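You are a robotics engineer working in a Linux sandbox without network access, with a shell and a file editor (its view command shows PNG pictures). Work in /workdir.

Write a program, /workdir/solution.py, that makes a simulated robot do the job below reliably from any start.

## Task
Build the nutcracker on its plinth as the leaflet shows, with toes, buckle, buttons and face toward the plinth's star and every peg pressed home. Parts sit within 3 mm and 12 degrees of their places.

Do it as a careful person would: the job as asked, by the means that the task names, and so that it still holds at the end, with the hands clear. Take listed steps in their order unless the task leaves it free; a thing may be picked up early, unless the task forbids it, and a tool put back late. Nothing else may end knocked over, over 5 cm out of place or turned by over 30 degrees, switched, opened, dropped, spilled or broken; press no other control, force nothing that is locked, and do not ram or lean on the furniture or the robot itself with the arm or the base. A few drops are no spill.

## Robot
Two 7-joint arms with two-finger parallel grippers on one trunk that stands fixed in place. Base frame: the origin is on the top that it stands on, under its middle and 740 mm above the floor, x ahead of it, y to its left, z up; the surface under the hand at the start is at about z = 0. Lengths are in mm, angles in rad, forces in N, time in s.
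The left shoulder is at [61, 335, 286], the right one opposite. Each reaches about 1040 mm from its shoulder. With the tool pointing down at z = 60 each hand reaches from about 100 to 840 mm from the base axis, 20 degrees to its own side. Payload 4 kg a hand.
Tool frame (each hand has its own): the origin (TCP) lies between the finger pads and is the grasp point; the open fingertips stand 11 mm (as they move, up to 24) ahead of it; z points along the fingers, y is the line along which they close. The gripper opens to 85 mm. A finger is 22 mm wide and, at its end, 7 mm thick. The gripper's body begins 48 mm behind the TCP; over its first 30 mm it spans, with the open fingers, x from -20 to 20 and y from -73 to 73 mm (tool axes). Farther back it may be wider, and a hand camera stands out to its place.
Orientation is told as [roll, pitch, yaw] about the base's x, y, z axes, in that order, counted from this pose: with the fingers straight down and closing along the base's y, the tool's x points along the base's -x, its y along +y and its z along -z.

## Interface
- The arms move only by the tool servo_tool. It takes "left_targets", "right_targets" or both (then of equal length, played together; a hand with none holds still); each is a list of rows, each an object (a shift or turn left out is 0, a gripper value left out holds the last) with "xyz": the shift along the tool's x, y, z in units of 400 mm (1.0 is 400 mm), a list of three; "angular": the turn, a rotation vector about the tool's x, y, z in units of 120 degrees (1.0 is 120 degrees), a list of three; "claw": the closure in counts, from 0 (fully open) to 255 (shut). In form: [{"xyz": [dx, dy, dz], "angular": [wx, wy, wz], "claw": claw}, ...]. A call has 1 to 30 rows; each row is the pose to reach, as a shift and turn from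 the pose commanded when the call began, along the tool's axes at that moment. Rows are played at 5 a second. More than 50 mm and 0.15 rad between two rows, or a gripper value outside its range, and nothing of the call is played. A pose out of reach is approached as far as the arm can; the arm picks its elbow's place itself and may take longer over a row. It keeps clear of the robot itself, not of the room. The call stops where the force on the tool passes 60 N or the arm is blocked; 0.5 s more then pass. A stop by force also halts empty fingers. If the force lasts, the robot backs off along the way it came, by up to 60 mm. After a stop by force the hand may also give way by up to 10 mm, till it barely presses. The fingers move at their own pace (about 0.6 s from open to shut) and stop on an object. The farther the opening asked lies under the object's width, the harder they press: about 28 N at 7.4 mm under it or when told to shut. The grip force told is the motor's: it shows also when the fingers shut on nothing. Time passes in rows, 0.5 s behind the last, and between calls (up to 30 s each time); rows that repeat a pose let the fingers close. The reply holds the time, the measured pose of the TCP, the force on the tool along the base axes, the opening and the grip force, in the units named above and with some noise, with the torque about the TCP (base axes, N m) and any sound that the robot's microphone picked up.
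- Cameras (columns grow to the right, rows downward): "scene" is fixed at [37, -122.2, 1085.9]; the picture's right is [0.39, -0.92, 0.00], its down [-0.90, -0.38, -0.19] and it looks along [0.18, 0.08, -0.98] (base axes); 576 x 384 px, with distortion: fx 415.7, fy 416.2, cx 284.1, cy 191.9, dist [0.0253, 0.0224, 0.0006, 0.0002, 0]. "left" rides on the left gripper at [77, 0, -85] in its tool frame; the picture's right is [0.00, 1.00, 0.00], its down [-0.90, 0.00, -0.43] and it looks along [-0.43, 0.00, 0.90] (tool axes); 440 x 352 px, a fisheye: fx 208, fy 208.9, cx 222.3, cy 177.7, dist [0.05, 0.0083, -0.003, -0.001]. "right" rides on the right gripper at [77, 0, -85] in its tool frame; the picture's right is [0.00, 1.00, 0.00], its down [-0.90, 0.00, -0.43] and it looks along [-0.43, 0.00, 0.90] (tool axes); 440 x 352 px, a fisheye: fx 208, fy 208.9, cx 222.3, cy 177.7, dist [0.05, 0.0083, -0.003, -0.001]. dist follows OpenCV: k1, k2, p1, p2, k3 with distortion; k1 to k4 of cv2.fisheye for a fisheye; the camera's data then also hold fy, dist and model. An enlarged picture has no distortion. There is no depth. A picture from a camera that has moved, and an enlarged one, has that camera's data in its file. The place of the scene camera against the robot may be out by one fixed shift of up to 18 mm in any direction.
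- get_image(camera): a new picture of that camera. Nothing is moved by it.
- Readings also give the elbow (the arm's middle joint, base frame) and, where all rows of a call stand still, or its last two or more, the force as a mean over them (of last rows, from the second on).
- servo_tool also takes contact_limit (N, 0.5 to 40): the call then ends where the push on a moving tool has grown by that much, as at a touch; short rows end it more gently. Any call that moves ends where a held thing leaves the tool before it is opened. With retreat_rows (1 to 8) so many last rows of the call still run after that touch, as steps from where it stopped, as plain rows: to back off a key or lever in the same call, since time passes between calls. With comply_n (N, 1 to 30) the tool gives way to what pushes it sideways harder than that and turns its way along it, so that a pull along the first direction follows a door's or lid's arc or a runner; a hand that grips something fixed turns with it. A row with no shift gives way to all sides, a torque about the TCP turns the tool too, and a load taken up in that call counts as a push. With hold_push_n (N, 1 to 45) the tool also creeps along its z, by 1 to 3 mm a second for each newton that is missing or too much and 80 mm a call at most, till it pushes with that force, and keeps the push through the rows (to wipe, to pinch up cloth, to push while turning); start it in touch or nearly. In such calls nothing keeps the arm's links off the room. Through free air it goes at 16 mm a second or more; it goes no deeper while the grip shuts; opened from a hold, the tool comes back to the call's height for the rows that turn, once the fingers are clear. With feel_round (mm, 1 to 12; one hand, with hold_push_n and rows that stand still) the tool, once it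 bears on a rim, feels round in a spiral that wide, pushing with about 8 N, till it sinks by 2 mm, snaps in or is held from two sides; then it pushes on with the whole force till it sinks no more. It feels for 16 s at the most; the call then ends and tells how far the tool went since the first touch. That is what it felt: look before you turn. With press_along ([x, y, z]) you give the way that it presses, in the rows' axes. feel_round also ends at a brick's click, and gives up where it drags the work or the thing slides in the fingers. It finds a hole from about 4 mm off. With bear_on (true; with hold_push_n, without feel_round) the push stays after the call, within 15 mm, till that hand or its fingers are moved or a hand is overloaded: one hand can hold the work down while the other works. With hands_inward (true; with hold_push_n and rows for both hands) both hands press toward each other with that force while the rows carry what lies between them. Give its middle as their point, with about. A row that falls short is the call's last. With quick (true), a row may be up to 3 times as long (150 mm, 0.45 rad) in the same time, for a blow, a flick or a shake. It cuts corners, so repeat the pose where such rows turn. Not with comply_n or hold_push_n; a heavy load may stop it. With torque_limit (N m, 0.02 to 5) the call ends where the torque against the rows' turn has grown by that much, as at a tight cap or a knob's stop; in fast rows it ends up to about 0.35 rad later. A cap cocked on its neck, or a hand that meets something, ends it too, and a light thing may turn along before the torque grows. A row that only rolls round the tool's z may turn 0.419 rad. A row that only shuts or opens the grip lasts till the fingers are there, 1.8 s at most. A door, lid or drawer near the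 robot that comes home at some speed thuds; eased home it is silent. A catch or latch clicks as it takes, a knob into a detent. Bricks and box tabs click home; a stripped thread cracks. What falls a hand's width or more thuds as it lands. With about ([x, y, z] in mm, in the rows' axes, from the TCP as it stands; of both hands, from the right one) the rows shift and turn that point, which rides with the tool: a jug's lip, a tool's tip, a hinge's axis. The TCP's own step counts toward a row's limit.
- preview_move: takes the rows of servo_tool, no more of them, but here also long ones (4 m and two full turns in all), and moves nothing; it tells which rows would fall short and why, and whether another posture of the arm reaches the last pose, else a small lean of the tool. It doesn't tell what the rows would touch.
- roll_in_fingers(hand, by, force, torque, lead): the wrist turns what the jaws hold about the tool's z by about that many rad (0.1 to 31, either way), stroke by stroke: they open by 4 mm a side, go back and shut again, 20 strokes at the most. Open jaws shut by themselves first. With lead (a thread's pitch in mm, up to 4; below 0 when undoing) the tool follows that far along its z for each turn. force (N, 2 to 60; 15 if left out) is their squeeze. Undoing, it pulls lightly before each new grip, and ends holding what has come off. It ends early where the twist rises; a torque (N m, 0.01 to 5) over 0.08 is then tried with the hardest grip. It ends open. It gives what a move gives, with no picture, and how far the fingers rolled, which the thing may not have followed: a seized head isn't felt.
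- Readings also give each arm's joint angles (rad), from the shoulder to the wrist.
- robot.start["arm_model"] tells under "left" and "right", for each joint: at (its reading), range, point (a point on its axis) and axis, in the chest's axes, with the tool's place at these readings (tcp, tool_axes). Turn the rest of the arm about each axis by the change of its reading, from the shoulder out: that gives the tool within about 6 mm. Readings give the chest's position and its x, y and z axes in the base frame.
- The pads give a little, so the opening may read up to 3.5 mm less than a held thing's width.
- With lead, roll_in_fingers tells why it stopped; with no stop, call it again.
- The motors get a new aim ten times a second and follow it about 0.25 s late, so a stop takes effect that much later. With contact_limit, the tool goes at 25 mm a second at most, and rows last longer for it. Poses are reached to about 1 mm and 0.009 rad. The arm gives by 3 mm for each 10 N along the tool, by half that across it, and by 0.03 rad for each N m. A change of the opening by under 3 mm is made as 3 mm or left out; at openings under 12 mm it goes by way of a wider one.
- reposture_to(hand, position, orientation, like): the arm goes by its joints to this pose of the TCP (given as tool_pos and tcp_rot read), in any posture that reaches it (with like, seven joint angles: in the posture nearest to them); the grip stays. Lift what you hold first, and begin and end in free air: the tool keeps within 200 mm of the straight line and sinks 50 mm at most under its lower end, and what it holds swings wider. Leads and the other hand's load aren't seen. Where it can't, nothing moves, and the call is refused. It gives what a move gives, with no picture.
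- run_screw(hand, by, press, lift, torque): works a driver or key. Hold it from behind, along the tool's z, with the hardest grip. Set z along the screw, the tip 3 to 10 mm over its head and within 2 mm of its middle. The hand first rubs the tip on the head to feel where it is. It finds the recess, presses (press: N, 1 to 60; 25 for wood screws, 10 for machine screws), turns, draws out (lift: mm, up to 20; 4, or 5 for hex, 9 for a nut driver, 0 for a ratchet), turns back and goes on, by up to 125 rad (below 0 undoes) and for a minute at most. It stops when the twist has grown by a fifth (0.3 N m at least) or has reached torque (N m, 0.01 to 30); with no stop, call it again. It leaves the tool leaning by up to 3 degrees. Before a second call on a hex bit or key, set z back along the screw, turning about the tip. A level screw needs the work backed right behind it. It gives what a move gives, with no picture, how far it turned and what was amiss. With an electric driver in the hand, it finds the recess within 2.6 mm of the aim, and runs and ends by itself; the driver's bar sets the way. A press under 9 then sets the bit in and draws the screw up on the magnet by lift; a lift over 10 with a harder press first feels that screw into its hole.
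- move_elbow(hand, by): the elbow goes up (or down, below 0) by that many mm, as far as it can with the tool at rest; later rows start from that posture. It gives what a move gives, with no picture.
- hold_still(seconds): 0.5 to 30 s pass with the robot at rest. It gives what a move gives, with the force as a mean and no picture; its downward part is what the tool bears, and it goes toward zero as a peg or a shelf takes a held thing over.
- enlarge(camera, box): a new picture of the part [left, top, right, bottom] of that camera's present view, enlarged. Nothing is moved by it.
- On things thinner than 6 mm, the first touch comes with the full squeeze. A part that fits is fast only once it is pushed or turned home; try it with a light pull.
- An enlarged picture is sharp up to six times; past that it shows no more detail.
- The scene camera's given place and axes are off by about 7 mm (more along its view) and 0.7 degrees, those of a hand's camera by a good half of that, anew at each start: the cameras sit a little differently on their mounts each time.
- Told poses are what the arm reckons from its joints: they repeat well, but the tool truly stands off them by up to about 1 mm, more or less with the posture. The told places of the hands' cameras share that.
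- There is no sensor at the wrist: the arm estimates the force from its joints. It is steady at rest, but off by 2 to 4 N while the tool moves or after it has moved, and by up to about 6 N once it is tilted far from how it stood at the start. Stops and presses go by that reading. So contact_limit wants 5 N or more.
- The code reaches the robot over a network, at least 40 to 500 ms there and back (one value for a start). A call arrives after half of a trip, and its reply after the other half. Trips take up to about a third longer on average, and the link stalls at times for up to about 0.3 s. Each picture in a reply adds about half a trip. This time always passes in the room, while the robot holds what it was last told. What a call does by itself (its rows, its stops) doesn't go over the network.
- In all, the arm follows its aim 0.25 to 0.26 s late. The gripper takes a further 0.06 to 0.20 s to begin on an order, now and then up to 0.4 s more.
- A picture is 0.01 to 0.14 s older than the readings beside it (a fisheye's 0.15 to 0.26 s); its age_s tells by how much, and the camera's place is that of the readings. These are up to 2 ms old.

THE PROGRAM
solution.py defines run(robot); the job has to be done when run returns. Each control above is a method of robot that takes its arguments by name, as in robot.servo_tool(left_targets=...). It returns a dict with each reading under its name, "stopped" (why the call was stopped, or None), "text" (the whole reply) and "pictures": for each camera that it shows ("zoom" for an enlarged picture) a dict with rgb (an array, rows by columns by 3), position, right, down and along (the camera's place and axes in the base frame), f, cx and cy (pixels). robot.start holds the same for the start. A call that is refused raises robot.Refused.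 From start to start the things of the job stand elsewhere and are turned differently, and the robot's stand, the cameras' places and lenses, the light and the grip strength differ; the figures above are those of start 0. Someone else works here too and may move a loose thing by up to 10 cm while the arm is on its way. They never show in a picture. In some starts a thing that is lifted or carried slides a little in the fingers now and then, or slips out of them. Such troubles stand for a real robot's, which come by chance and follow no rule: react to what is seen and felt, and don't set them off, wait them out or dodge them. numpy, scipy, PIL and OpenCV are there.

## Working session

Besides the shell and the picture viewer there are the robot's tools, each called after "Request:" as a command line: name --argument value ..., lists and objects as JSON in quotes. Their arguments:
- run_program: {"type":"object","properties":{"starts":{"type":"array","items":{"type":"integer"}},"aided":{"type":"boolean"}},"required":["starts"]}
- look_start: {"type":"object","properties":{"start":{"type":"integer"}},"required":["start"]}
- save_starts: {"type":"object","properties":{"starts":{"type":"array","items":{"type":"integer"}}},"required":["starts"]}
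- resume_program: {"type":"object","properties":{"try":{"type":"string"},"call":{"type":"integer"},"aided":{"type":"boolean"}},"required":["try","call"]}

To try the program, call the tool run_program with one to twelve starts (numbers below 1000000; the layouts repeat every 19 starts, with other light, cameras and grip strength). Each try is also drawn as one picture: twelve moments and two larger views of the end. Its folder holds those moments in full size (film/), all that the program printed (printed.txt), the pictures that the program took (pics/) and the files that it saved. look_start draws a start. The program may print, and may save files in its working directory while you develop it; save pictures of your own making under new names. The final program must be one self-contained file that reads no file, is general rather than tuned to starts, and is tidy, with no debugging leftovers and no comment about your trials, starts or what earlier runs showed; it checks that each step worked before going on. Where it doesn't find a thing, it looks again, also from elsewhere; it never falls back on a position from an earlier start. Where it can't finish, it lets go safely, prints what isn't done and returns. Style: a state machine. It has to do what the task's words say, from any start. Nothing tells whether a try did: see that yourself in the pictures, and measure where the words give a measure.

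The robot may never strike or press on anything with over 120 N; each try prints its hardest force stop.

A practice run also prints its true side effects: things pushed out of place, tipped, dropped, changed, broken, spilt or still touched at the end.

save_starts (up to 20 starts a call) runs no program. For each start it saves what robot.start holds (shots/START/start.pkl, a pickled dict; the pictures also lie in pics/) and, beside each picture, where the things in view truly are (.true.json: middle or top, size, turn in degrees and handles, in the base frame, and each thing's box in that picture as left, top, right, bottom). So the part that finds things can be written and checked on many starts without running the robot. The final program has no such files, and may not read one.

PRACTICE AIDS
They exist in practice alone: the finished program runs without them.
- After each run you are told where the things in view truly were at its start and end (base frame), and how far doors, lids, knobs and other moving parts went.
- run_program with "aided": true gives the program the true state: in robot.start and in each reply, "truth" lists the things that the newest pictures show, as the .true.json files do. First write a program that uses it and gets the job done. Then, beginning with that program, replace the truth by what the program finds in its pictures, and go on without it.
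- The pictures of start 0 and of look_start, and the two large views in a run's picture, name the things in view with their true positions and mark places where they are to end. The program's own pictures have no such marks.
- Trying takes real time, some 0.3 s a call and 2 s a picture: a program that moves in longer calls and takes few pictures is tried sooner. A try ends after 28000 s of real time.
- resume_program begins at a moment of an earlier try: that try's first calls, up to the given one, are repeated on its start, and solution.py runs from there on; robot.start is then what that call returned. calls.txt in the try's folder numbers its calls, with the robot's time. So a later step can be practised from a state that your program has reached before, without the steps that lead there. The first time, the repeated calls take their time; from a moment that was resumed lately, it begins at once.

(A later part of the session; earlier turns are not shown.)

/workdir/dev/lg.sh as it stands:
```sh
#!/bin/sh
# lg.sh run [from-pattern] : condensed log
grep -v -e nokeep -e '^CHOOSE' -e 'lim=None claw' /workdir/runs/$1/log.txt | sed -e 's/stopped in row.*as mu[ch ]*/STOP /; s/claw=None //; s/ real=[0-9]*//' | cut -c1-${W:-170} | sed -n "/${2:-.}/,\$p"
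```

Request:
run_program --starts '[60,61,62,63,64,65,66,67,68,69,70,71]'

```text
start 60: the program ran to its end; ended at 1390 s after 743 calls; force stops 0; side effects: none; picture: runs/033_start60/film.png
truly, at the start (base frame, mm): plinth middle [400.0, -69.0, 12.0], turned -144.0 degrees; belted waist middle [299.0, 190.0, 28.0], turned -14.0 degrees; bent arm middle [425.0, -233.0, 54.0], turned -87.0 degrees; straight arm middle [442.0, -299.0, 49.0], turned -87.0 degrees; long staff middle [448.0, -406.0, 96.0], turned -87.0 degrees; booted leg middle [301.0, 339.0, 46.0], turned -85.0 degrees; booted leg middle [306.0, 279.0, 46.0], turned -85.0 degrees; buttoned coat middle [429.0, 185.0, 34.0], turned -85.0 degrees; bearded head middle [442.0, 63.0, 17.0], turned 2.0 degrees; tall hat middle [209.0, -183.0, 20.0], turned 179.0 degrees; hat plume middle [245.0, -368.0, 8.0], turned 154.0 degrees; toy drum middle [168.0, -336.0, 18.0], turned -100.0 degrees; head board middle [383.0, -314.0, 37.0], turned -87.0 degrees; nutcracker leaflet middle [616.0, -47.0, 133.0], turned -90.0 degrees; body board middle [374.0, 249.0, 8.0], turned -85.0 degrees
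truly, at the end (base frame, mm): plinth middle [400.0, -69.0, 12.0], turned -144.0 degrees; belted waist middle [407.0, -79.0, 99.0], turned -143.0 degrees; bent arm middle [425.0, -49.0, 141.0], turned -144.0 degrees; straight arm middle [382.0, -99.0, 136.0], turned -143.0 degrees; long staff middle [423.0, -33.0, 105.0], turned -138.0 degrees; booted leg middle [394.0, -82.0, 55.0], turned -144.0 degrees; booted leg middle [415.0, -67.0, 55.0], turned -145.0 degrees; buttoned coat middle [407.0, -79.0, 131.0], turned -143.0 degrees; bearded head middle [407.0, -79.0, 175.0], turned -143.0 degrees; tall hat middle [407.0, -79.0, 216.0], turned -179.0 degrees; hat plume middle [407.0, -79.0, 251.0], turned -64.0 degrees; toy drum middle [352.0, -78.0, 32.0], turned 33.0 degrees; head board middle [383.0, -315.0, 37.0], turned -87.0 degrees
drum: it has moved
The nutcracker is built.

start 61: the program ran to its end; ended at 1767 s after 911 calls; force stops 0; side effects: none; picture: runs/033_start61/film.png
truly, at the start (base frame, mm): plinth middle [386.0, 37.0, 12.0], turned 68.0 degrees; belted waist middle [366.0, 357.0, 28.0], turned 127.0 degrees; bent arm middle [422.0, -141.0, 54.0], turned -90.0 degrees; straight arm middle [435.0, -208.0, 49.0], turned -90.0 degrees; long staff middle [435.0, -315.0, 96.0], turned -90.0 degrees; booted leg middle [172.0, 188.0, 10.0], turned -143.0 degrees; booted leg middle [212.0, 322.0, 10.0], turned -97.0 degrees; buttoned coat middle [506.0, 210.0, 27.0], turned 86.0 degrees; bearded head middle [346.0, 538.0, 17.0], turned 2.0 degrees; tall hat middle [236.0, -112.0, 20.0], turned -92.0 degrees; hat plume middle [315.0, -290.0, 24.0], turned -90.0 degrees; toy drum middle [127.0, -246.0, 18.0],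 turned -31.0 degrees; nutcracker leaflet middle [625.0, 65.0, 133.0], turned -90.0 degrees; head board middle [375.0, -220.0, 37.0], turned -90.0 degrees; body board middle [375.0, 350.0, 8.0], turned -90.0 degrees
truly, at the end (base frame, mm): plinth middle [386.0, 37.0, 12.0], turned 68.0 degrees; belted waist middle [375.0, 42.0, 99.0], turned 68.0 degrees; bent arm middle [375.0, 6.0, 141.0], turned 68.0 degrees; straight arm middle [387.0, 71.0, 136.0], turned 68.0 degrees; long staff middle [385.0, -6.0, 105.0], turned -91.0 degrees; booted leg middle [385.0, 52.0, 55.0], turned 70.0 degrees; booted leg middle [375.0, 27.0, 55.0], turned 68.0 degrees; buttoned coat middle [375.0, 41.0, 131.0], turned 68.0 degrees; bearded head middle [375.0, 41.0, 175.0], turned 67.0 degrees; tall hat middle [375.0, 41.0, 216.0], turned 67.0 degrees; hat plume middle [375.0, 41.0, 251.0], turned -113.0 degrees; toy drum middle [423.0, 70.0, 32.0], turned -16.0 degrees; body board middle [375.0, 350.0, 8.0], turned -90.0 degrees
first leg: it has moved
plume: it is not where it was seen
The nutcracker is built.

start 62: the program ran to its end; ended at 1692 s after 860 calls; force stops 0; side effects: none; picture: runs/033_start62/film.png
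truly, at the start (base frame, mm): plinth middle [235.0, 97.0, 12.0], turned 56.0 degrees; belted waist middle [216.0, 285.0, 28.0], turned 29.0 degrees; bent arm middle [372.0, -141.0, 54.0], turned -90.0 degrees; straight arm middle [385.0, -209.0, 49.0], turned -90.0 degrees; long staff middle [385.0, -315.0, 96.0], turned -90.0 degrees; booted leg middle [184.0, 350.0, 10.0], turned -167.0 degrees; booted leg middle [260.0, 385.0, 46.0], turned -90.0 degrees; buttoned coat middle [375.0, 281.0, 34.0], turned -90.0 degrees; bearded head middle [475.0, 463.0, 17.0], turned -83.0 degrees; tall hat middle [165.0, -82.0, 20.0], turned -4.0 degrees; hat plume middle [177.0, -240.0, 8.0], turned 19.0 degrees; toy drum middle [265.0, -210.0, 23.0], turned -90.0 degrees; nutcracker leaflet middle [577.0, 75.0, 133.0], turned -91.0 degrees; body board middle [325.0, 350.0, 8.0], turned -90.0 degrees; head board middle [325.0, -220.0, 37.0], turned -90.0 degrees
truly, at the end (base frame, mm): plinth middle [236.0, 97.0, 12.0], turned 56.0 degrees; belted waist middle [226.0, 103.0, 99.0], turned 56.0 degrees; bent arm middle [219.0, 69.0, 141.0], turned 56.0 degrees; straight arm middle [244.0, 130.0, 136.0], turned 56.0 degrees; long staff middle [226.0, 55.0, 105.0], turned 54.0 degrees; booted leg middle [238.0, 111.0, 55.0], turned 56.0 degrees; booted leg middle [223.0, 90.0, 55.0], turned 56.0 degrees; buttoned coat middle [226.0, 104.0, 131.0], turned 56.0 degrees; bearded head middle [226.0, 104.0, 175.0], turned 57.0 degrees; tall hat middle [226.0, 103.0, 216.0], turned 5.0 degrees; hat plume middle [226.0, 103.0, 251.0], turned 38.0 degrees; toy drum middle [279.0, 121.0, 32.0], turned -61.0 degrees; body board middle [325.0, 350.0, 8.0], turned -90.0 degrees
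first leg: stopped in row 3 (left hand): the held thing left the tool; the commanded pose is now the measured one
waist: stopped in row 10 (left hand): the held thing left the tool; the commanded pose is now the measured one
waist: stopped in row 4 (left hand): the held thing left the tool; the commanded pose is now the measured one
head: stopped in row 3 (left hand): the held thing left the tool; the commanded pose is now the measured one
head: it has moved
The nutcracker is built.

start 63: the program ran to its end; ended at 1561 s after 866 calls; force stops 0; side effects: none; picture: runs/033_start63/film.png
truly, at the start (base frame, mm): plinth middle [328.0, -62.0, 12.0], turned 28.0 degrees; belted waist middle [277.0, 163.0, 28.0], turned -139.0 degrees; bent arm middle [397.0, -290.0, 54.0], turned -89.0 degrees; straight arm middle [411.0, -357.0, 49.0], turned -89.0 degrees; long staff middle [412.0, -463.0, 96.0], turned -89.0 degrees; booted leg middle [216.0, 338.0, 10.0], turned -9.0 degrees; booted leg middle [264.0, 234.0, 46.0], turned -91.0 degrees; buttoned coat middle [377.0, 128.0, 34.0], turned -91.0 degrees; bearded head middle [531.0, 325.0, 25.0], turned -119.0 degrees; tall hat middle [160.0, -322.0, 20.0], turned -168.0 degrees; hat plume middle [188.0, -422.0, 8.0], turned -31.0 degrees; toy drum middle [53.0, -451.0, 18.0], turned -63.0 degrees; nutcracker leaflet middle [575.0, -85.0, 133.0], turned -90.0 degrees; head board middle [351.0, -369.0, 37.0], turned -89.0 degrees; body board middle [329.0, 197.0, 8.0], turned -91.0 degrees
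truly, at the end (base frame, mm): plinth middle [328.0, -62.0, 12.0], turned 28.0 degrees; belted waist middle [323.0, -51.0, 99.0], turned 28.0 degrees; bent arm middle [301.0, -78.0, 141.0], turned 28.0 degrees; straight arm middle [352.0, -36.0, 136.0], turned 28.0 degrees; long staff middle [301.0, -93.0, 105.0], turned 61.0 degrees; booted leg middle [314.0, -62.0, 55.0], turned 28.0 degrees; booted leg middle [337.0, -50.0, 55.0], turned 29.0 degrees; buttoned coat middle [323.0, -51.0, 131.0], turned 28.0 degrees; bearded head middle [323.0, -51.0, 175.0], turned 28.0 degrees; tall hat middle [323.0, -51.0, 216.0], turned -63.0 degrees; hat plume middle [323.0, -51.0, 251.0], turned -74.0 degrees; toy drum middle [377.0, -61.0, 32.0], turned 41.0 degrees; head board middle [351.0, -369.0, 37.0], turned -89.0 degrees
The nutcracker is built.

start 64: the program ran to its end; ended at 1889 s after 906 calls; force stops 0; side effects: none; picture: runs/033_start64/film.png
truly, at the start (base frame, mm): plinth middle [369.0, -91.0, 12.0], turned 71.0 degrees; belted waist middle [270.0, 135.0, 28.0], turned -90.0 degrees; bent arm middle [372.0, -291.0, 54.0], turned -90.0 degrees; straight arm middle [385.0, -358.0, 49.0], turned -90.0 degrees; long staff middle [386.0, -465.0, 96.0], turned -90.0 degrees; booted leg middle [138.0, 87.0, 10.0], turned -145.0 degrees; booted leg middle [259.0, 235.0, 46.0], turned -90.0 degrees; buttoned coat middle [375.0, 131.0, 34.0], turned -90.0 degrees; bearded head middle [510.0, 288.0, 17.0], turned -65.0 degrees; tall hat middle [157.0, -333.0, 20.0], turned -177.0 degrees; hat plume middle [180.0, -382.0, 8.0], turned -137.0 degrees; toy drum middle [265.0, -360.0, 23.0], turned -90.0 degrees; nutcracker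 leaflet middle [569.0, -68.0, 133.0], turned -86.0 degrees; head board middle [325.0, -370.0, 37.0], turned -90.0 degrees; body board middle [325.0, 200.0, 8.0], turned -90.0 degrees
truly, at the end (base frame, mm): plinth middle [369.0, -91.0, 12.0], turned 71.0 degrees; belted waist middle [358.0, -87.0, 99.0], turned 72.0 degrees; bent arm middle [360.0, -122.0, 141.0], turned 72.0 degrees; straight arm middle [368.0, -57.0, 136.0], turned 72.0 degrees; long staff middle [371.0, -134.0, 105.0], turned 118.0 degrees; booted leg middle [359.0, -101.0, 55.0], turned 73.0 degrees; booted leg middle [367.0, -76.0, 55.0], turned 72.0 degrees; buttoned coat middle [358.0, -87.0, 131.0], turned 72.0 degrees; bearded head middle [358.0, -87.0, 175.0], turned 71.0 degrees; tall hat middle [358.0, -87.0, 216.0], turned 155.0 degrees; hat plume middle [358.0, -87.0, 251.0], turned 56.0 degrees; toy drum middle [404.0, -56.0, 32.0], turned -50.0 degrees; head board middle [325.0, -370.0, 37.0], turned -90.0 degrees
drum: it is not where it was seen
The nutcracker is built.

start 65: the program ran to its end; ended at 1838 s after 947 calls; force stops 0; side effects: none; picture: runs/033_start65/film.png
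truly, at the start (base frame, mm): plinth middle [310.0, -78.0, 12.0], turned -29.0 degrees; belted waist middle [201.0, 216.0, 23.0], turned 57.0 degrees; bent arm middle [372.0, -241.0, 54.0], turned -90.0 degrees; straight arm middle [385.0, -309.0, 49.0], turned -90.0 degrees; long staff middle [385.0, -415.0, 96.0], turned -90.0 degrees; booted leg middle [198.0, 331.0, 10.0], turned 12.0 degrees; booted leg middle [260.0, 285.0, 46.0], turned -90.0 degrees; buttoned coat middle [375.0, 181.0, 34.0], turned -90.0 degrees; bearded head middle [375.0, 330.0, 30.0], turned -90.0 degrees; tall hat middle [142.0, -211.0, 20.0], turned -62.0 degrees; hat plume middle [198.0, -343.0, 7.0], turned 62.0 degrees; toy drum middle [182.0, -417.0, 15.0], turned -87.0 degrees; nutcracker leaflet middle [575.0, 11.0, 133.0], turned -92.0 degrees; head board middle [325.0, -320.0, 37.0], turned -90.0 degrees; body board middle [325.0, 250.0, 8.0], turned -90.0 degrees
truly, at the end (base frame, mm): plinth middle [310.0, -78.0, 12.0], turned -29.0 degrees; belted waist middle [316.0, -68.0, 99.0], turned -29.0 degrees; bent arm middle [281.0, -64.0, 141.0], turned -29.0 degrees; straight arm middle [344.0, -83.0, 136.0], turned -29.0 degrees; long staff middle [268.0, -72.0, 105.0], turned -19.0 degrees; booted leg middle [324.0, -79.0, 55.0], turned -29.0 degrees; booted leg middle [302.0, -66.0, 55.0], turned -29.0 degrees; buttoned coat middle [316.0, -68.0, 131.0], turned -29.0 degrees; bearded head middle [316.0, -68.0, 175.0], turned -29.0 degrees; tall hat middle [316.0, -68.0, 216.0], turned -81.0 degrees; hat plume middle [316.0, -68.0, 251.0], turned 68.0 degrees; toy drum middle [338.0, -119.0, 32.0], turned -56.0 degrees; head board middle [325.0, -320.0, 37.0],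 turned -90.0 degrees; body board middle [325.0, 250.0, 8.0], turned -90.0 degrees
first leg: it has moved
drum: it does not stand in its seat
The nutcracker is built.

start 66: the program ran to its end; ended at 2024 s after 990 calls; force stops 0; side effects: none; picture: runs/033_start66/film.png
truly, at the start (base frame, mm): plinth middle [402.0, -2.0, 12.0], turned 178.0 degrees; belted waist middle [297.0, 411.0, 28.0], turned 126.0 degrees; bent arm middle [438.0, -164.0, 54.0], turned -90.0 degrees; straight arm middle [452.0, -231.0, 49.0], turned -90.0 degrees; long staff middle [453.0, -337.0, 96.0], turned -90.0 degrees; booted leg middle [217.0, 220.0, 10.0], turned 162.0 degrees; booted leg middle [205.0, 299.0, 12.0], turned -89.0 degrees; buttoned coat middle [446.0, 158.0, 20.0], turned 161.0 degrees; bearded head middle [479.0, 534.0, 17.0], turned 75.0 degrees; tall hat middle [229.0, -104.0, 20.0], turned 109.0 degrees; hat plume middle [232.0, -307.0, 8.0], turned -35.0 degrees; toy drum middle [185.0, -223.0, 18.0], turned 65.0 degrees; head board middle [392.0, -242.0, 37.0], turned -90.0 degrees; nutcracker leaflet middle [632.0, 79.0, 133.0], turned -90.0 degrees; body board middle [385.0, 350.0, 8.0], turned -90.0 degrees
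truly, at the end (base frame, mm): plinth middle [402.0, -3.0, 12.0], turned 178.0 degrees; belted waist middle [402.0, -15.0, 99.0], turned 177.0 degrees; bent arm middle [435.0, -3.0, 141.0], turned 177.0 degrees; straight arm middle [370.0, -13.0, 136.0], turned 177.0 degrees; long staff middle [444.0, 11.0, 105.0], turned 34.0 degrees; booted leg middle [389.0, -9.0, 55.0], turned 177.0 degrees; booted leg middle [415.0, -10.0, 55.0], turned 179.0 degrees; buttoned coat middle [402.0, -15.0, 131.0], turned 177.0 degrees; bearded head middle [402.0, -15.0, 175.0], turned 177.0 degrees; tall hat middle [402.0, -15.0, 216.0], turned 76.0 degrees; hat plume middle [402.0, -15.0, 251.0], turned -71.0 degrees; toy drum middle [359.0, 21.0, 32.0], turned -162.0 degrees; body board middle [385.0, 350.0, 8.0], turned -90.0 degrees
second leg: stopped in row 5 (left hand): the held thing left the tool; the commanded pose is now the measured one
waist: stopped in row 13 (left hand): the held thing left the tool; the commanded pose is now the measured one
waist: stopped in row 8 (left hand): the held thing left the tool; the commanded pose is now the measured one
bent arm: stopped in row 4 (right hand): the held thing left the tool; the commanded pose is now the measured one
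plume: stopped in row 9 (left hand): the held thing left the tool; the commanded pose is now the measured one
plume: it is not where it was seen
The nutcracker is built.

start 67: the program ran to its end; ended at 1616 s after 834 calls; force stops 0; side effects: none; picture: runs/033_start67/film.png
truly, at the start (base frame, mm): plinth middle [431.0, 4.0, 12.0], turned -61.0 degrees; belted waist middle [253.0, 197.0, 24.0], turned -180.0 degrees; bent arm middle [422.0, -241.0, 54.0], turned -90.0 degrees; straight arm middle [435.0, -308.0, 49.0], turned -90.0 degrees; long staff middle [435.0, -415.0, 96.0], turned -90.0 degrees; booted leg middle [221.0, 372.0, 10.0], turned 32.0 degrees; booted leg middle [309.0, 285.0, 46.0], turned -90.0 degrees; buttoned coat middle [425.0, 181.0, 34.0], turned -90.0 degrees; bearded head middle [540.0, 245.0, 17.0], turned -88.0 degrees; tall hat middle [227.0, -200.0, 20.0], turned 151.0 degrees; hat plume middle [248.0, -422.0, 8.0], turned -138.0 degrees; toy drum middle [184.0, -332.0, 18.0], turned 88.0 degrees; nutcracker leaflet middle [625.0, 4.0, 133.0], turned -90.0 degrees; body board middle [375.0, 250.0, 8.0], turned -90.0 degrees; head board middle [375.0, -320.0, 37.0], turned -90.0 degrees
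truly, at the end (base frame, mm): plinth middle [431.0, 4.0, 12.0], turned -61.0 degrees; belted waist middle [442.0, 10.0, 99.0], turned -61.0 degrees; bent arm middle [415.0, 32.0, 141.0], turned -61.0 degrees; straight arm middle [458.0, -18.0, 136.0], turned -61.0 degrees; long staff middle [399.0, 32.0, 105.0], turned -130.0 degrees; booted leg middle [443.0, -4.0, 55.0], turned -62.0 degrees; booted leg middle [431.0, 19.0, 55.0], turned -60.0 degrees; buttoned coat middle [442.0, 10.0, 131.0], turned -61.0 degrees; bearded head middle [442.0, 10.0, 175.0], turned -61.0 degrees; tall hat middle [442.0, 10.0, 216.0], turned -127.0 degrees; hat plume middle [442.0, 10.0, 251.0], turned -67.0 degrees; toy drum middle [434.0, -45.0, 32.0], turned 37.0 degrees; head board middle [375.0, -320.0, 37.0], turned -90.0 degrees
first leg: stopped in row 8 (right hand): the held thing left the tool; the commanded pose is now the measured one
straight arm: stopped in row 3 (right hand): the held thing left the tool; the commanded pose is now the measured one
The nutcracker is built.

start 68: the program ran to its end; ended at 1619 s after 837 calls; force stops 0; side effects: none; picture: runs/033_start68/film.png
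truly, at the start (base frame, mm): plinth middle [312.0, -14.0, 12.0], turned 10.0 degrees; belted waist middle [350.0, 180.0, 28.0], turned -93.0 degrees; bent arm middle [424.0, -249.0, 54.0], turned -87.0 degrees; straight arm middle [441.0, -315.0, 49.0], turned -87.0 degrees; long staff middle [447.0, -422.0, 96.0], turned -87.0 degrees; booted leg middle [251.0, 200.0, 11.0], turned 59.0 degrees; booted leg middle [308.0, 260.0, 46.0], turned -90.0 degrees; buttoned coat middle [423.0, 155.0, 34.0], turned -90.0 degrees; bearded head middle [623.0, 237.0, 17.0], turned 61.0 degrees; tall hat middle [317.0, -243.0, 31.0], turned -87.0 degrees; hat plume middle [257.0, -364.0, 8.0], turned -140.0 degrees; toy drum middle [176.0, -348.0, 18.0], turned 23.0 degrees; nutcracker leaflet middle [625.0, -35.0, 133.0], turned -90.0 degrees; head board middle [382.0, -330.0, 37.0], turned -87.0 degrees; body board middle [373.0, 224.0, 8.0], turned -90.0 degrees
truly, at the end (base frame, mm): plinth middle [312.0, -14.0, 12.0], turned 10.0 degrees; belted waist middle [310.0, -3.0, 99.0], turned 10.0 degrees; bent arm middle [280.0, -21.0, 141.0], turned 10.0 degrees; straight arm middle [342.0, 3.0, 136.0], turned 10.0 degrees; long staff middle [275.0, -36.0, 105.0], turned -28.0 degrees; booted leg middle [297.0, -10.0, 55.0], turned 6.0 degrees; booted leg middle [324.0, -5.0, 55.0], turned 11.0 degrees; buttoned coat middle [310.0, -3.0, 131.0], turned 10.0 degrees; bearded head middle [310.0, -3.0, 175.0], turned 10.0 degrees; tall hat middle [310.0, -3.0, 216.0], turned 7.0 degrees; hat plume middle [310.0, -3.0, 251.0], turned -78.0 degrees; toy drum middle [359.0, -28.0, 32.0], turned 1.0 degrees; head board middle [382.0, -330.0, 37.0], turned -87.0 degrees
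The nutcracker is built.

start 69: the program ran to its end; ended at 1507 s after 840 calls; force stops 0; side effects: none; picture: runs/033_start69/film.png
truly, at the start (base frame, mm): plinth middle [296.0, -17.0, 12.0], turned 12.0 degrees; belted waist middle [253.0, 262.0, 23.0], turned 78.0 degrees; bent arm middle [422.0, -191.0, 54.0], turned -90.0 degrees; straight arm middle [435.0, -259.0, 49.0], turned -90.0 degrees; long staff middle [435.0, -365.0, 96.0], turned -90.0 degrees; booted leg middle [250.0, 354.0, 10.0], turned 12.0 degrees; booted leg middle [309.0, 335.0, 46.0], turned -90.0 degrees; buttoned coat middle [425.0, 231.0, 34.0], turned -90.0 degrees; bearded head middle [478.0, 473.0, 17.0], turned 96.0 degrees; tall hat middle [119.0, -201.0, 20.0], turned 175.0 degrees; hat plume middle [252.0, -377.0, 8.0], turned -48.0 degrees; toy drum middle [315.0, -260.0, 23.0], turned -90.0 degrees; head board middle [375.0, -270.0, 37.0], turned -90.0 degrees; nutcracker leaflet middle [614.0, 63.0, 133.0], turned -93.0 degrees; body board middle [375.0, 300.0, 8.0], turned -90.0 degrees
truly, at the end (base frame, mm): plinth middle [296.0, -17.0, 12.0], turned 12.0 degrees; belted waist middle [294.0, -4.0, 99.0], turned 12.0 degrees; bent arm middle [265.0, -24.0, 141.0], turned 12.0 degrees; straight arm middle [325.0, 2.0, 136.0], turned 12.0 degrees; long staff middle [259.0, -39.0, 105.0], turned -57.0 degrees; booted leg middle [282.0, -13.0, 55.0], turned 11.0 degrees; booted leg middle [307.0, -8.0, 55.0], turned 12.0 degrees; buttoned coat middle [294.0, -4.0, 131.0], turned 12.0 degrees; bearded head middle [294.0, -4.0, 175.0], turned 13.0 degrees; tall hat middle [294.0, -4.0, 216.0], turned -174.0 degrees; hat plume middle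 [294.0, -4.0, 251.0], turned 150.0 degrees; toy drum middle [343.0, -29.0, 32.0], turned -157.0 degrees; body board middle [375.0, 300.0, 8.0], turned -90.0 degrees; head board middle [375.0, -270.0, 37.0], turned -90.0 degrees
first leg: the fingers did not close on it
The nutcracker is built.

start 70: the program ran to its end; ended at 1499 s after 850 calls; force stops 0; side effects: none; picture: runs/033_start70/film.png
truly, at the start (base frame, mm): plinth middle [336.0, -77.0, 12.0], turned -177.0 degrees; belted waist middle [347.0, 163.0, 28.0], turned -179.0 degrees; bent arm middle [447.0, -298.0, 54.0], turned -92.0 degrees; straight arm middle [457.0, -366.0, 49.0], turned -92.0 degrees; long staff middle [453.0, -472.0, 96.0], turned -92.0 degrees; booted leg middle [233.0, 123.0, 10.0], turned 13.0 degrees; booted leg middle [309.0, 235.0, 46.0], turned -90.0 degrees; buttoned coat middle [425.0, 131.0, 34.0], turned -90.0 degrees; bearded head middle [510.0, 453.0, 17.0], turned 57.0 degrees; tall hat middle [304.0, -209.0, 20.0], turned 176.0 degrees; hat plume middle [245.0, -455.0, 8.0], turned -135.0 degrees; toy drum middle [205.0, -377.0, 18.0], turned 73.0 degrees; body board middle [375.0, 200.0, 8.0], turned -90.0 degrees; nutcracker leaflet middle [632.0, -94.0, 133.0], turned -90.0 degrees; head board middle [397.0, -375.0, 37.0], turned -92.0 degrees
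truly, at the end (base frame, mm): plinth middle [336.0, -77.0, 12.0], turned -177.0 degrees; belted waist middle [337.0, -89.0, 99.0], turned -177.0 degrees; bent arm middle [369.0, -73.0, 141.0], turned -177.0 degrees; straight arm middle [305.0, -90.0, 136.0], turned -177.0 degrees; long staff middle [376.0, -59.0, 105.0], turned 0.0 degrees; booted leg middle [350.0, -83.0, 55.0], turned -177.0 degrees; booted leg middle [324.0, -84.0, 55.0], turned -175.0 degrees; buttoned coat middle [337.0, -88.0, 131.0], turned -177.0 degrees; bearded head middle [337.0, -88.0, 175.0], turned -177.0 degrees; tall hat middle [337.0, -88.0, 216.0], turned 172.0 degrees; hat plume middle [337.0, -88.0, 251.0], turned 109.0 degrees; toy drum middle [291.0, -57.0, 32.0], turned -169.0 degrees; head board middle [397.0, -375.0, 37.0], turned -92.0 degrees
drum: it is not where it was seen
plume: stopped in row 17 (right hand): the held thing left the tool; the commanded pose is now the measured one
The nutcracker is built.

start 71: the program ran to its end; ended at 2938 s after 1300 calls; force stops 0; side effects: none; picture: runs/033_start71/film.png
truly, at the start (base frame, mm): plinth middle [398.0, 4.0, 12.0], turned -22.0 degrees; belted waist middle [343.0, 179.0, 28.0], turned -38.0 degrees; bent arm middle [427.0, -248.0, 54.0], turned -92.0 degrees; straight arm middle [438.0, -316.0, 49.0], turned -92.0 degrees; long staff middle [435.0, -422.0, 96.0], turned -92.0 degrees; booted leg middle [228.0, 192.0, 10.0], turned -156.0 degrees; booted leg middle [309.0, 285.0, 46.0], turned -90.0 degrees; buttoned coat middle [425.0, 181.0, 34.0], turned -90.0 degrees; bearded head middle [551.0, 248.0, 17.0], turned 110.0 degrees; tall hat middle [250.0, -184.0,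 20.0], turned 169.0 degrees; hat plume middle [252.0, -399.0, 8.0], turned -47.0 degrees; toy drum middle [222.0, -340.0, 15.0], turned -94.0 degrees; head board middle [378.0, -325.0, 37.0], turned -92.0 degrees; body board middle [375.0, 250.0, 8.0], turned -90.0 degrees; nutcracker leaflet middle [622.0, -13.0, 133.0], turned -92.0 degrees
truly, at the end (base frame, mm): plinth middle [398.0, 3.0, 12.0], turned -22.0 degrees; belted waist middle [404.0, 15.0, 99.0], turned -24.0 degrees; bent arm middle [369.0, 16.0, 141.0], turned -24.0 degrees; straight arm middle [433.0, 2.0, 136.0], turned -24.0 degrees; long staff middle [435.0, -422.0, 96.0], turned -92.0 degrees; booted leg middle [413.0, 5.0, 55.0], turned -22.0 degrees; booted leg middle [389.0, 15.0, 55.0], turned -23.0 degrees; buttoned coat middle [404.0, 15.0, 131.0], turned -24.0 degrees; bearded head middle [601.0, 166.0, 20.0], turned -42.0 degrees; tall hat middle [250.0, -184.0, 20.0], turned 169.0 degrees; hat plume middle [252.0, -399.0, 8.0], turned -47.0 degrees; toy drum middle [431.0, -34.0, 32.0], turned 173.0 degrees; head board middle [378.0, -325.0, 37.0], turned -92.0 degrees; body board middle [375.0, 250.0, 8.0], turned -90.0 degrees
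first leg: stopped in row 13 (right hand): the held thing left the tool; the commanded pose is now the measured one
head: stopped in row 11 (left hand): the held thing left the tool; the commanded pose is now the measured one
head: it is not where it was seen
head: it is not where it was seen
head: it is not where it was seen
head: it is not where it was seen
head: it was not found
head: it is not where it was seen
head: it is not where it was seen
head: it was not found
head: it is not where it was seen
head: it was not found
head: it is not where it was seen
head: it is not where it was seen
head: it was not found
Not done: head, hat, plume, staff
```

```bash
cd /workdir/dev; W=170 ./lg.sh 033_start71 "head" | tail -90; ls ../runs/033_start71 | head -50
```

```text
LOCATE head #602 t=1254
   pin o057 5251.0 [552.1 247.9  16.7] tilt 89 first 0.61/2.5 best[0] 0.61/2.5
PICK head #615 t=1291
   plan l c=8.7 g=1.9 w=35+13.0 as=0 at=[17.3  0.5 23.3] lean 16/16 [438.7 276.3  32.7]
   follow o058 first 0.65/2.5 best[1] 0.65/2.5 moved [0.8 0.9]
RECOVER head #626 t=1334 stopped in row 11 (left hand): the held thing left the tool; the commanded pose is now the measured one
LOCATE head #627 t=1335
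   pin o059 None [652.4 186.3  19.1] tilt 90 first 0.06/2.3 best[2] 0.06/2.4
RECOVER head #636 t=1356 it is not where it was seen
SURVEY head #636 t=1356
TAKE_STOCK head #666 t=1417
   [ -50.  765. -665.  615.] figure [399.9   4.4  -0.1] [array([ 378.5, -324.7,   36.2]), array([375.1, 250.1,   6.8])]
   head [ 708.4 -108.    17.7] tilt 48; hat [ 251.3 -183.2   20.6] tilt 92; plume [ 251.5 -399.4    8.3] tilt 86; staff [ 435.3 -420.9   95.2] tilt 0
LOCATE head #681 t=1449
RECOVER head #693 t=1493 it is not where it was seen
SURVEY head #693 t=1493
TAKE_STOCK head #721 t=1545
   [ -50.  765. -665.  615.] figure [398.7   3.2  -0.2] [array([ 377.4, -326.2,   35.8]), array([374.9, 249.7,   6.7])]
   head [749.6 268.4  19.2] tilt 93; hat [ 250.  -184.7   19.3] tilt 90; plume [ 251.7 -399.2    8.3] tilt 87; staff [ 435.3 -420.8   96.6] tilt 0
LOCATE head #738 t=1585
   pin o066 None [695.8 189.7  21.2] tilt 86 first 0.21/2.4 best[18] 0.28/2.3
RECOVER head #745 t=1605 it is not where it was seen
SURVEY head #745 t=1605
TAKE_STOCK head #779 t=1683
   [ -50.  765. -665.  615.] figure [399.9   4.1  -0.1] [array([ 378.6, -325. ,   36.1]), array([374.6, 250. ,   6.7])]
   head [-29.2 563.4  19.3] tilt 104; hat [ 250.6 -183.7   19.7] tilt 88; plume [ 252.  -398.9    8.6] tilt 88; staff [ 436.2 -421.3   95.5] tilt 0
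LOCATE head #795 t=1720
RECOVER head #804 t=1750 it is not where it was seen
SURVEY head #804 t=1750
TAKE_STOCK head #840 t=1831
   [ -50.  765. -665.  615.] figure [398.4   2.9  -0.4] [array([ 377.9, -324.9,   36.1]), array([374.8, 249.7,   6.7])]
   head None; hat [ 250.2 -185.    19.1] tilt 90; plume [ 251.3 -399.2    8.3] tilt 86; staff [ 435.5 -420.5   96.8] tilt 0
LOCATE head #859 t=1876
RECOVER head #859 t=1876 it was not found
SURVEY head #859 t=1876
TAKE_STOCK head #891 t=1950
   [ -50.  765. -665.  615.] figure [399.3   3.6  -0.2] [array([ 378.1, -326.2,   35.8]), array([374.7, 249.5,   6.7])]
   head [ 709.2 -119.8   16.4] tilt 88; hat [ 251.7 -184.3   20.7] tilt 92; plume [ 251.7 -399.3    8.9] tilt 88; staff [ 435.3 -421.1   95.1] tilt 0
LOCATE head #907 t=1985
RECOVER head #918 t=2027 it is not where it was seen
SURVEY head #918 t=2027
TAKE_STOCK head #946 t=2078
   [ -50.  765. -665.  615.] figure [398.7   2.7  -0.2] [array([ 377.3, -324.4,   35.9]), array([375.1, 249.5,   6.7])]
   head [747.3 225.5  19.3] tilt 86; hat [ 250.  -184.4   19.6] tilt 91; plume [ 250.3 -398.9    8.1] tilt 91; staff [ 435.6 -420.5   95.1] tilt 1
LOCATE head #966 t=2132
   pin o079 None [665.5 188.4  20.5] tilt 58 first 0.08/2.3 best[0] 0.08/2.3
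RECOVER head #975 t=2158 it is not where it was seen
SURVEY head #975 t=2158
TAKE_STOCK head #1004 t=2214
   [ -50.  765. -665.  615.] figure [397.7   3.2  -0.4] [array([ 377.8, -326. ,   35.6]), array([375. , 249.7,   6.5])]
   head None; hat [ 250.2 -183.8   19.7] tilt 93; plume [ 251.2 -399.5    7.8] tilt 89; staff [ 435.  -421.    95.1] tilt 0
LOCATE head #1022 t=2253
RECOVER head #1022 t=2253 it was not found
SURVEY head #1022 t=2253
TAKE_STOCK head #1056 t=2336
   [ -50.  765. -665.  615.] figure [398.4   3.1  -0.1] [array([ 377.6, -324.5,   35.6]), array([374.9, 249.6,   6.5])]
   head [ 744.2 -254.6   17.8] tilt 94; hat [ 250.1 -183.9   19.7] tilt 91; plume [ 250.5 -398.6    8.6] tilt 89; staff [ 434.6 -420.5   96.6] tilt 0
LOCATE head #1075 t=2384
   pin o086 None [ 753.8 -341.7   18. ] tilt 95 
RECOVER head #1086 t=2415 it is not where it was seen
SURVEY head #1086 t=2415
TAKE_STOCK head #1124 t=2503
   [ -50.  765. -665.  615.] figure [398.9   3.3  -0.2] [array([ 378. , -325.3,   35.7]), array([374.6, 249.8,   6.6])]
   head None; hat [ 251.4 -184.8   19.6] tilt 92; plume [ 251.8 -399.3    8.8] tilt 86; staff [ 435.5 -422.1   95.7] tilt 0
LOCATE head #1139 t=2538
RECOVER head #1139 t=2538 it was not found
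SURVEY head #1139 t=2538
TAKE_STOCK head #1170 t=2608
   [ -50.  765. -665.  615.] figure [398.9   3.1  -0.3] [array([ 378.2, -326. ,   35.4]), array([374.9, 249.4,   6.7])]
   head [ 731.5 -109.2   22.2] tilt 118; hat [ 249.6 -185.2   19. ] tilt 90; plume [ 251.9 -399.2    6.7] tilt 93; staff [ 435.5 -420.9   95.9] tilt 0
LOCATE head #1188 t=2654
RECOVER head #1195 t=2686 it is not where it was seen
SURVEY head #1195 t=2686
TAKE_STOCK head #1222 t=2738
   [ -50.  765. -665.  615.] figure [399.4   4.2  -0.1] [array([ 378.2, -325. ,   35.7]), array([375.1, 249.8,   6.6])]
   head [ -24.2 -576.1   19.7] tilt 57; hat [ 250.5 -183.9   19.4] tilt 91; plume [ 252.3 -398.9    8.4] tilt 87; staff [ 436.4 -421.    95.4] tilt 1
LOCATE head #1237 t=2772
RECOVER head #1242 t=2791 it is not where it was seen
SURVEY head #1242 t=2791
TAKE_STOCK head #1275 t=2859
   [ -50.  765. -665.  615.] figure [398.8   3.3  -0.2] [array([ 377.8, -324.7,   35.8]), array([374.6, 249.8,   6.6])]
   head None; hat [ 250.3 -185.    18.3] tilt 89; plume [ 251.5 -399.2    8.5] tilt 87; staff [ 435.1 -420.3   95.6] tilt 1
LOCATE head #1294 t=2908
FINISH head #1294 t=2908
END t 2937.9 real 3210 calls 1300 cpu 298 rss 280 /workdir/runs/033_start71 2 True
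calls.txt
d004.pkl
d005.pkl
d006.pkl
d007.pkl
d008.pkl
d009.pkl
d010.pkl
d011.pkl
d012.pkl
d013.pkl
d014.pkl
d015.pkl
d016.pkl
d017.pkl
d018.pkl
d019.pkl
d020.pkl
d021.pkl
d022.pkl
d023.pkl
d024.pkl
d025.pkl
d026.pkl
d027.pkl
d028.pkl
d029.pkl
d030.pkl
d031.pkl
d032.pkl
d033.pkl
d034.pkl
d035.pkl
d036.pkl
d037.pkl
d038.pkl
d039.pkl
d040.pkl
d041.pkl
d042.pkl
d043.pkl
d044.pkl
d045.pkl
d046.pkl
d047.pkl
d048.pkl
d049.pkl
d050.pkl
d051.pkl
d052.pkl
```

View /workdir/runs/033_start71/film.png

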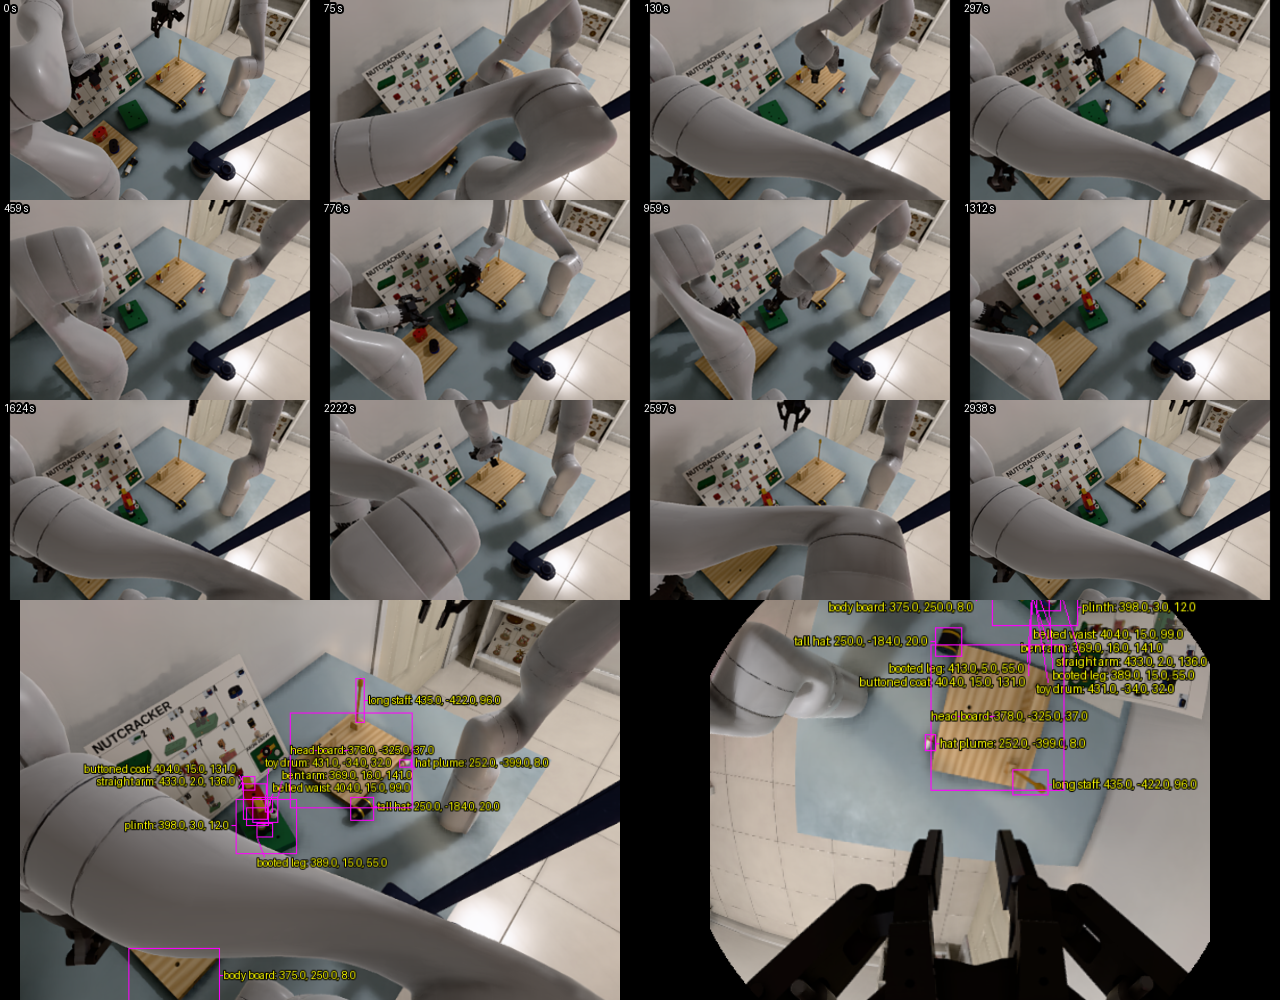

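```bash
cd /workdir/dev; cat mo.py | head -30; grep -n "LEAFLET" p1b_parts.py; python3 mo.py 033_start71 59 66 79 58; ls ../runs/033_start71 | grep -v "^[do][0-9]" | tr '\n' ' '
```

```text
import sys,glob
from PIL import Image
W=1760; run=sys.argv[1]
ims=[Image.open(glob.glob(f'/workdir/runs/{run}/o{int(n):03d}*')[0]) for n in sys.argv[2:]]; x=y=0; M=Image.new('RGB',(W,440*8))
for im in ims:
    if x+im.width>W: x=0;y+=440
    M.paste(im,(x,y)); x+=im.width
M.crop((0,0,W if y else x,y+440)).save('/workdir/v/a.png')
100:LEAFLET = Shape([block("paper", (-210, 210), (0, 4), (0, 303))], [bulk((-218, 218), (-8, 165), (0, 311))])
101:LEAFLET_LEAN = turn_about("x", -29)
calls.txt film film.png log.txt pics printed.txt solution.py state101_carry.pkl state1022_choose.pkl state1075_choose.pkl state111_choose.pkl state1139_choose.pkl state117_pick.pkl state1188_choose.pkl state1237_choose.pkl state128_carry.pkl state1294_choose.pkl state139_align.pkl state148_insert.pkl state170_verify.pkl state173_choose.pkl state185_pick.pkl state197_carry.pkl state205_align.pkl state214_insert.pkl state232_verify.pkl state235_choose.pkl state247_pick.pkl state259_carry.pkl state278_pick.pkl state289_carry.pkl state298_align.pkl state311_insert.pkl state348_verify.pkl state351_press.pkl state376_verify.pkl state379_choose.pkl state391_pick.pkl state406_carry.pkl state411_align.pkl state420_insert.pkl state428_verify.pkl state431_choose.pkl state437_pick.pkl state448_carry.pkl state454_align.pkl state463_insert.pkl state486_verify.pkl state489_choose.pkl state498_pick.pkl state510_carry.pkl state517_align.pkl state526_insert.pkl state553_verify.pkl state556_choose.pkl state563_pick.pkl state574_carry.pkl state581_align.pkl state590_insert.pkl state599_verify.pkl state602_choose.pkl state615_pick.pkl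 state627_choose.pkl state681_choose.pkl state738_choose.pkl state77_choose.pkl state795_choose.pkl state859_choose.pkl state85_pick.pkl state907_choose.pkl state966_choose.pkl stock1022.pkl stock1075.pkl stock1139.pkl stock1188.pkl stock1237.pkl stock1294.pkl stock681.pkl stock738.pkl stock77.pkl stock795.pkl stock859.pkl stock907.pkl stock966.pkl 
```

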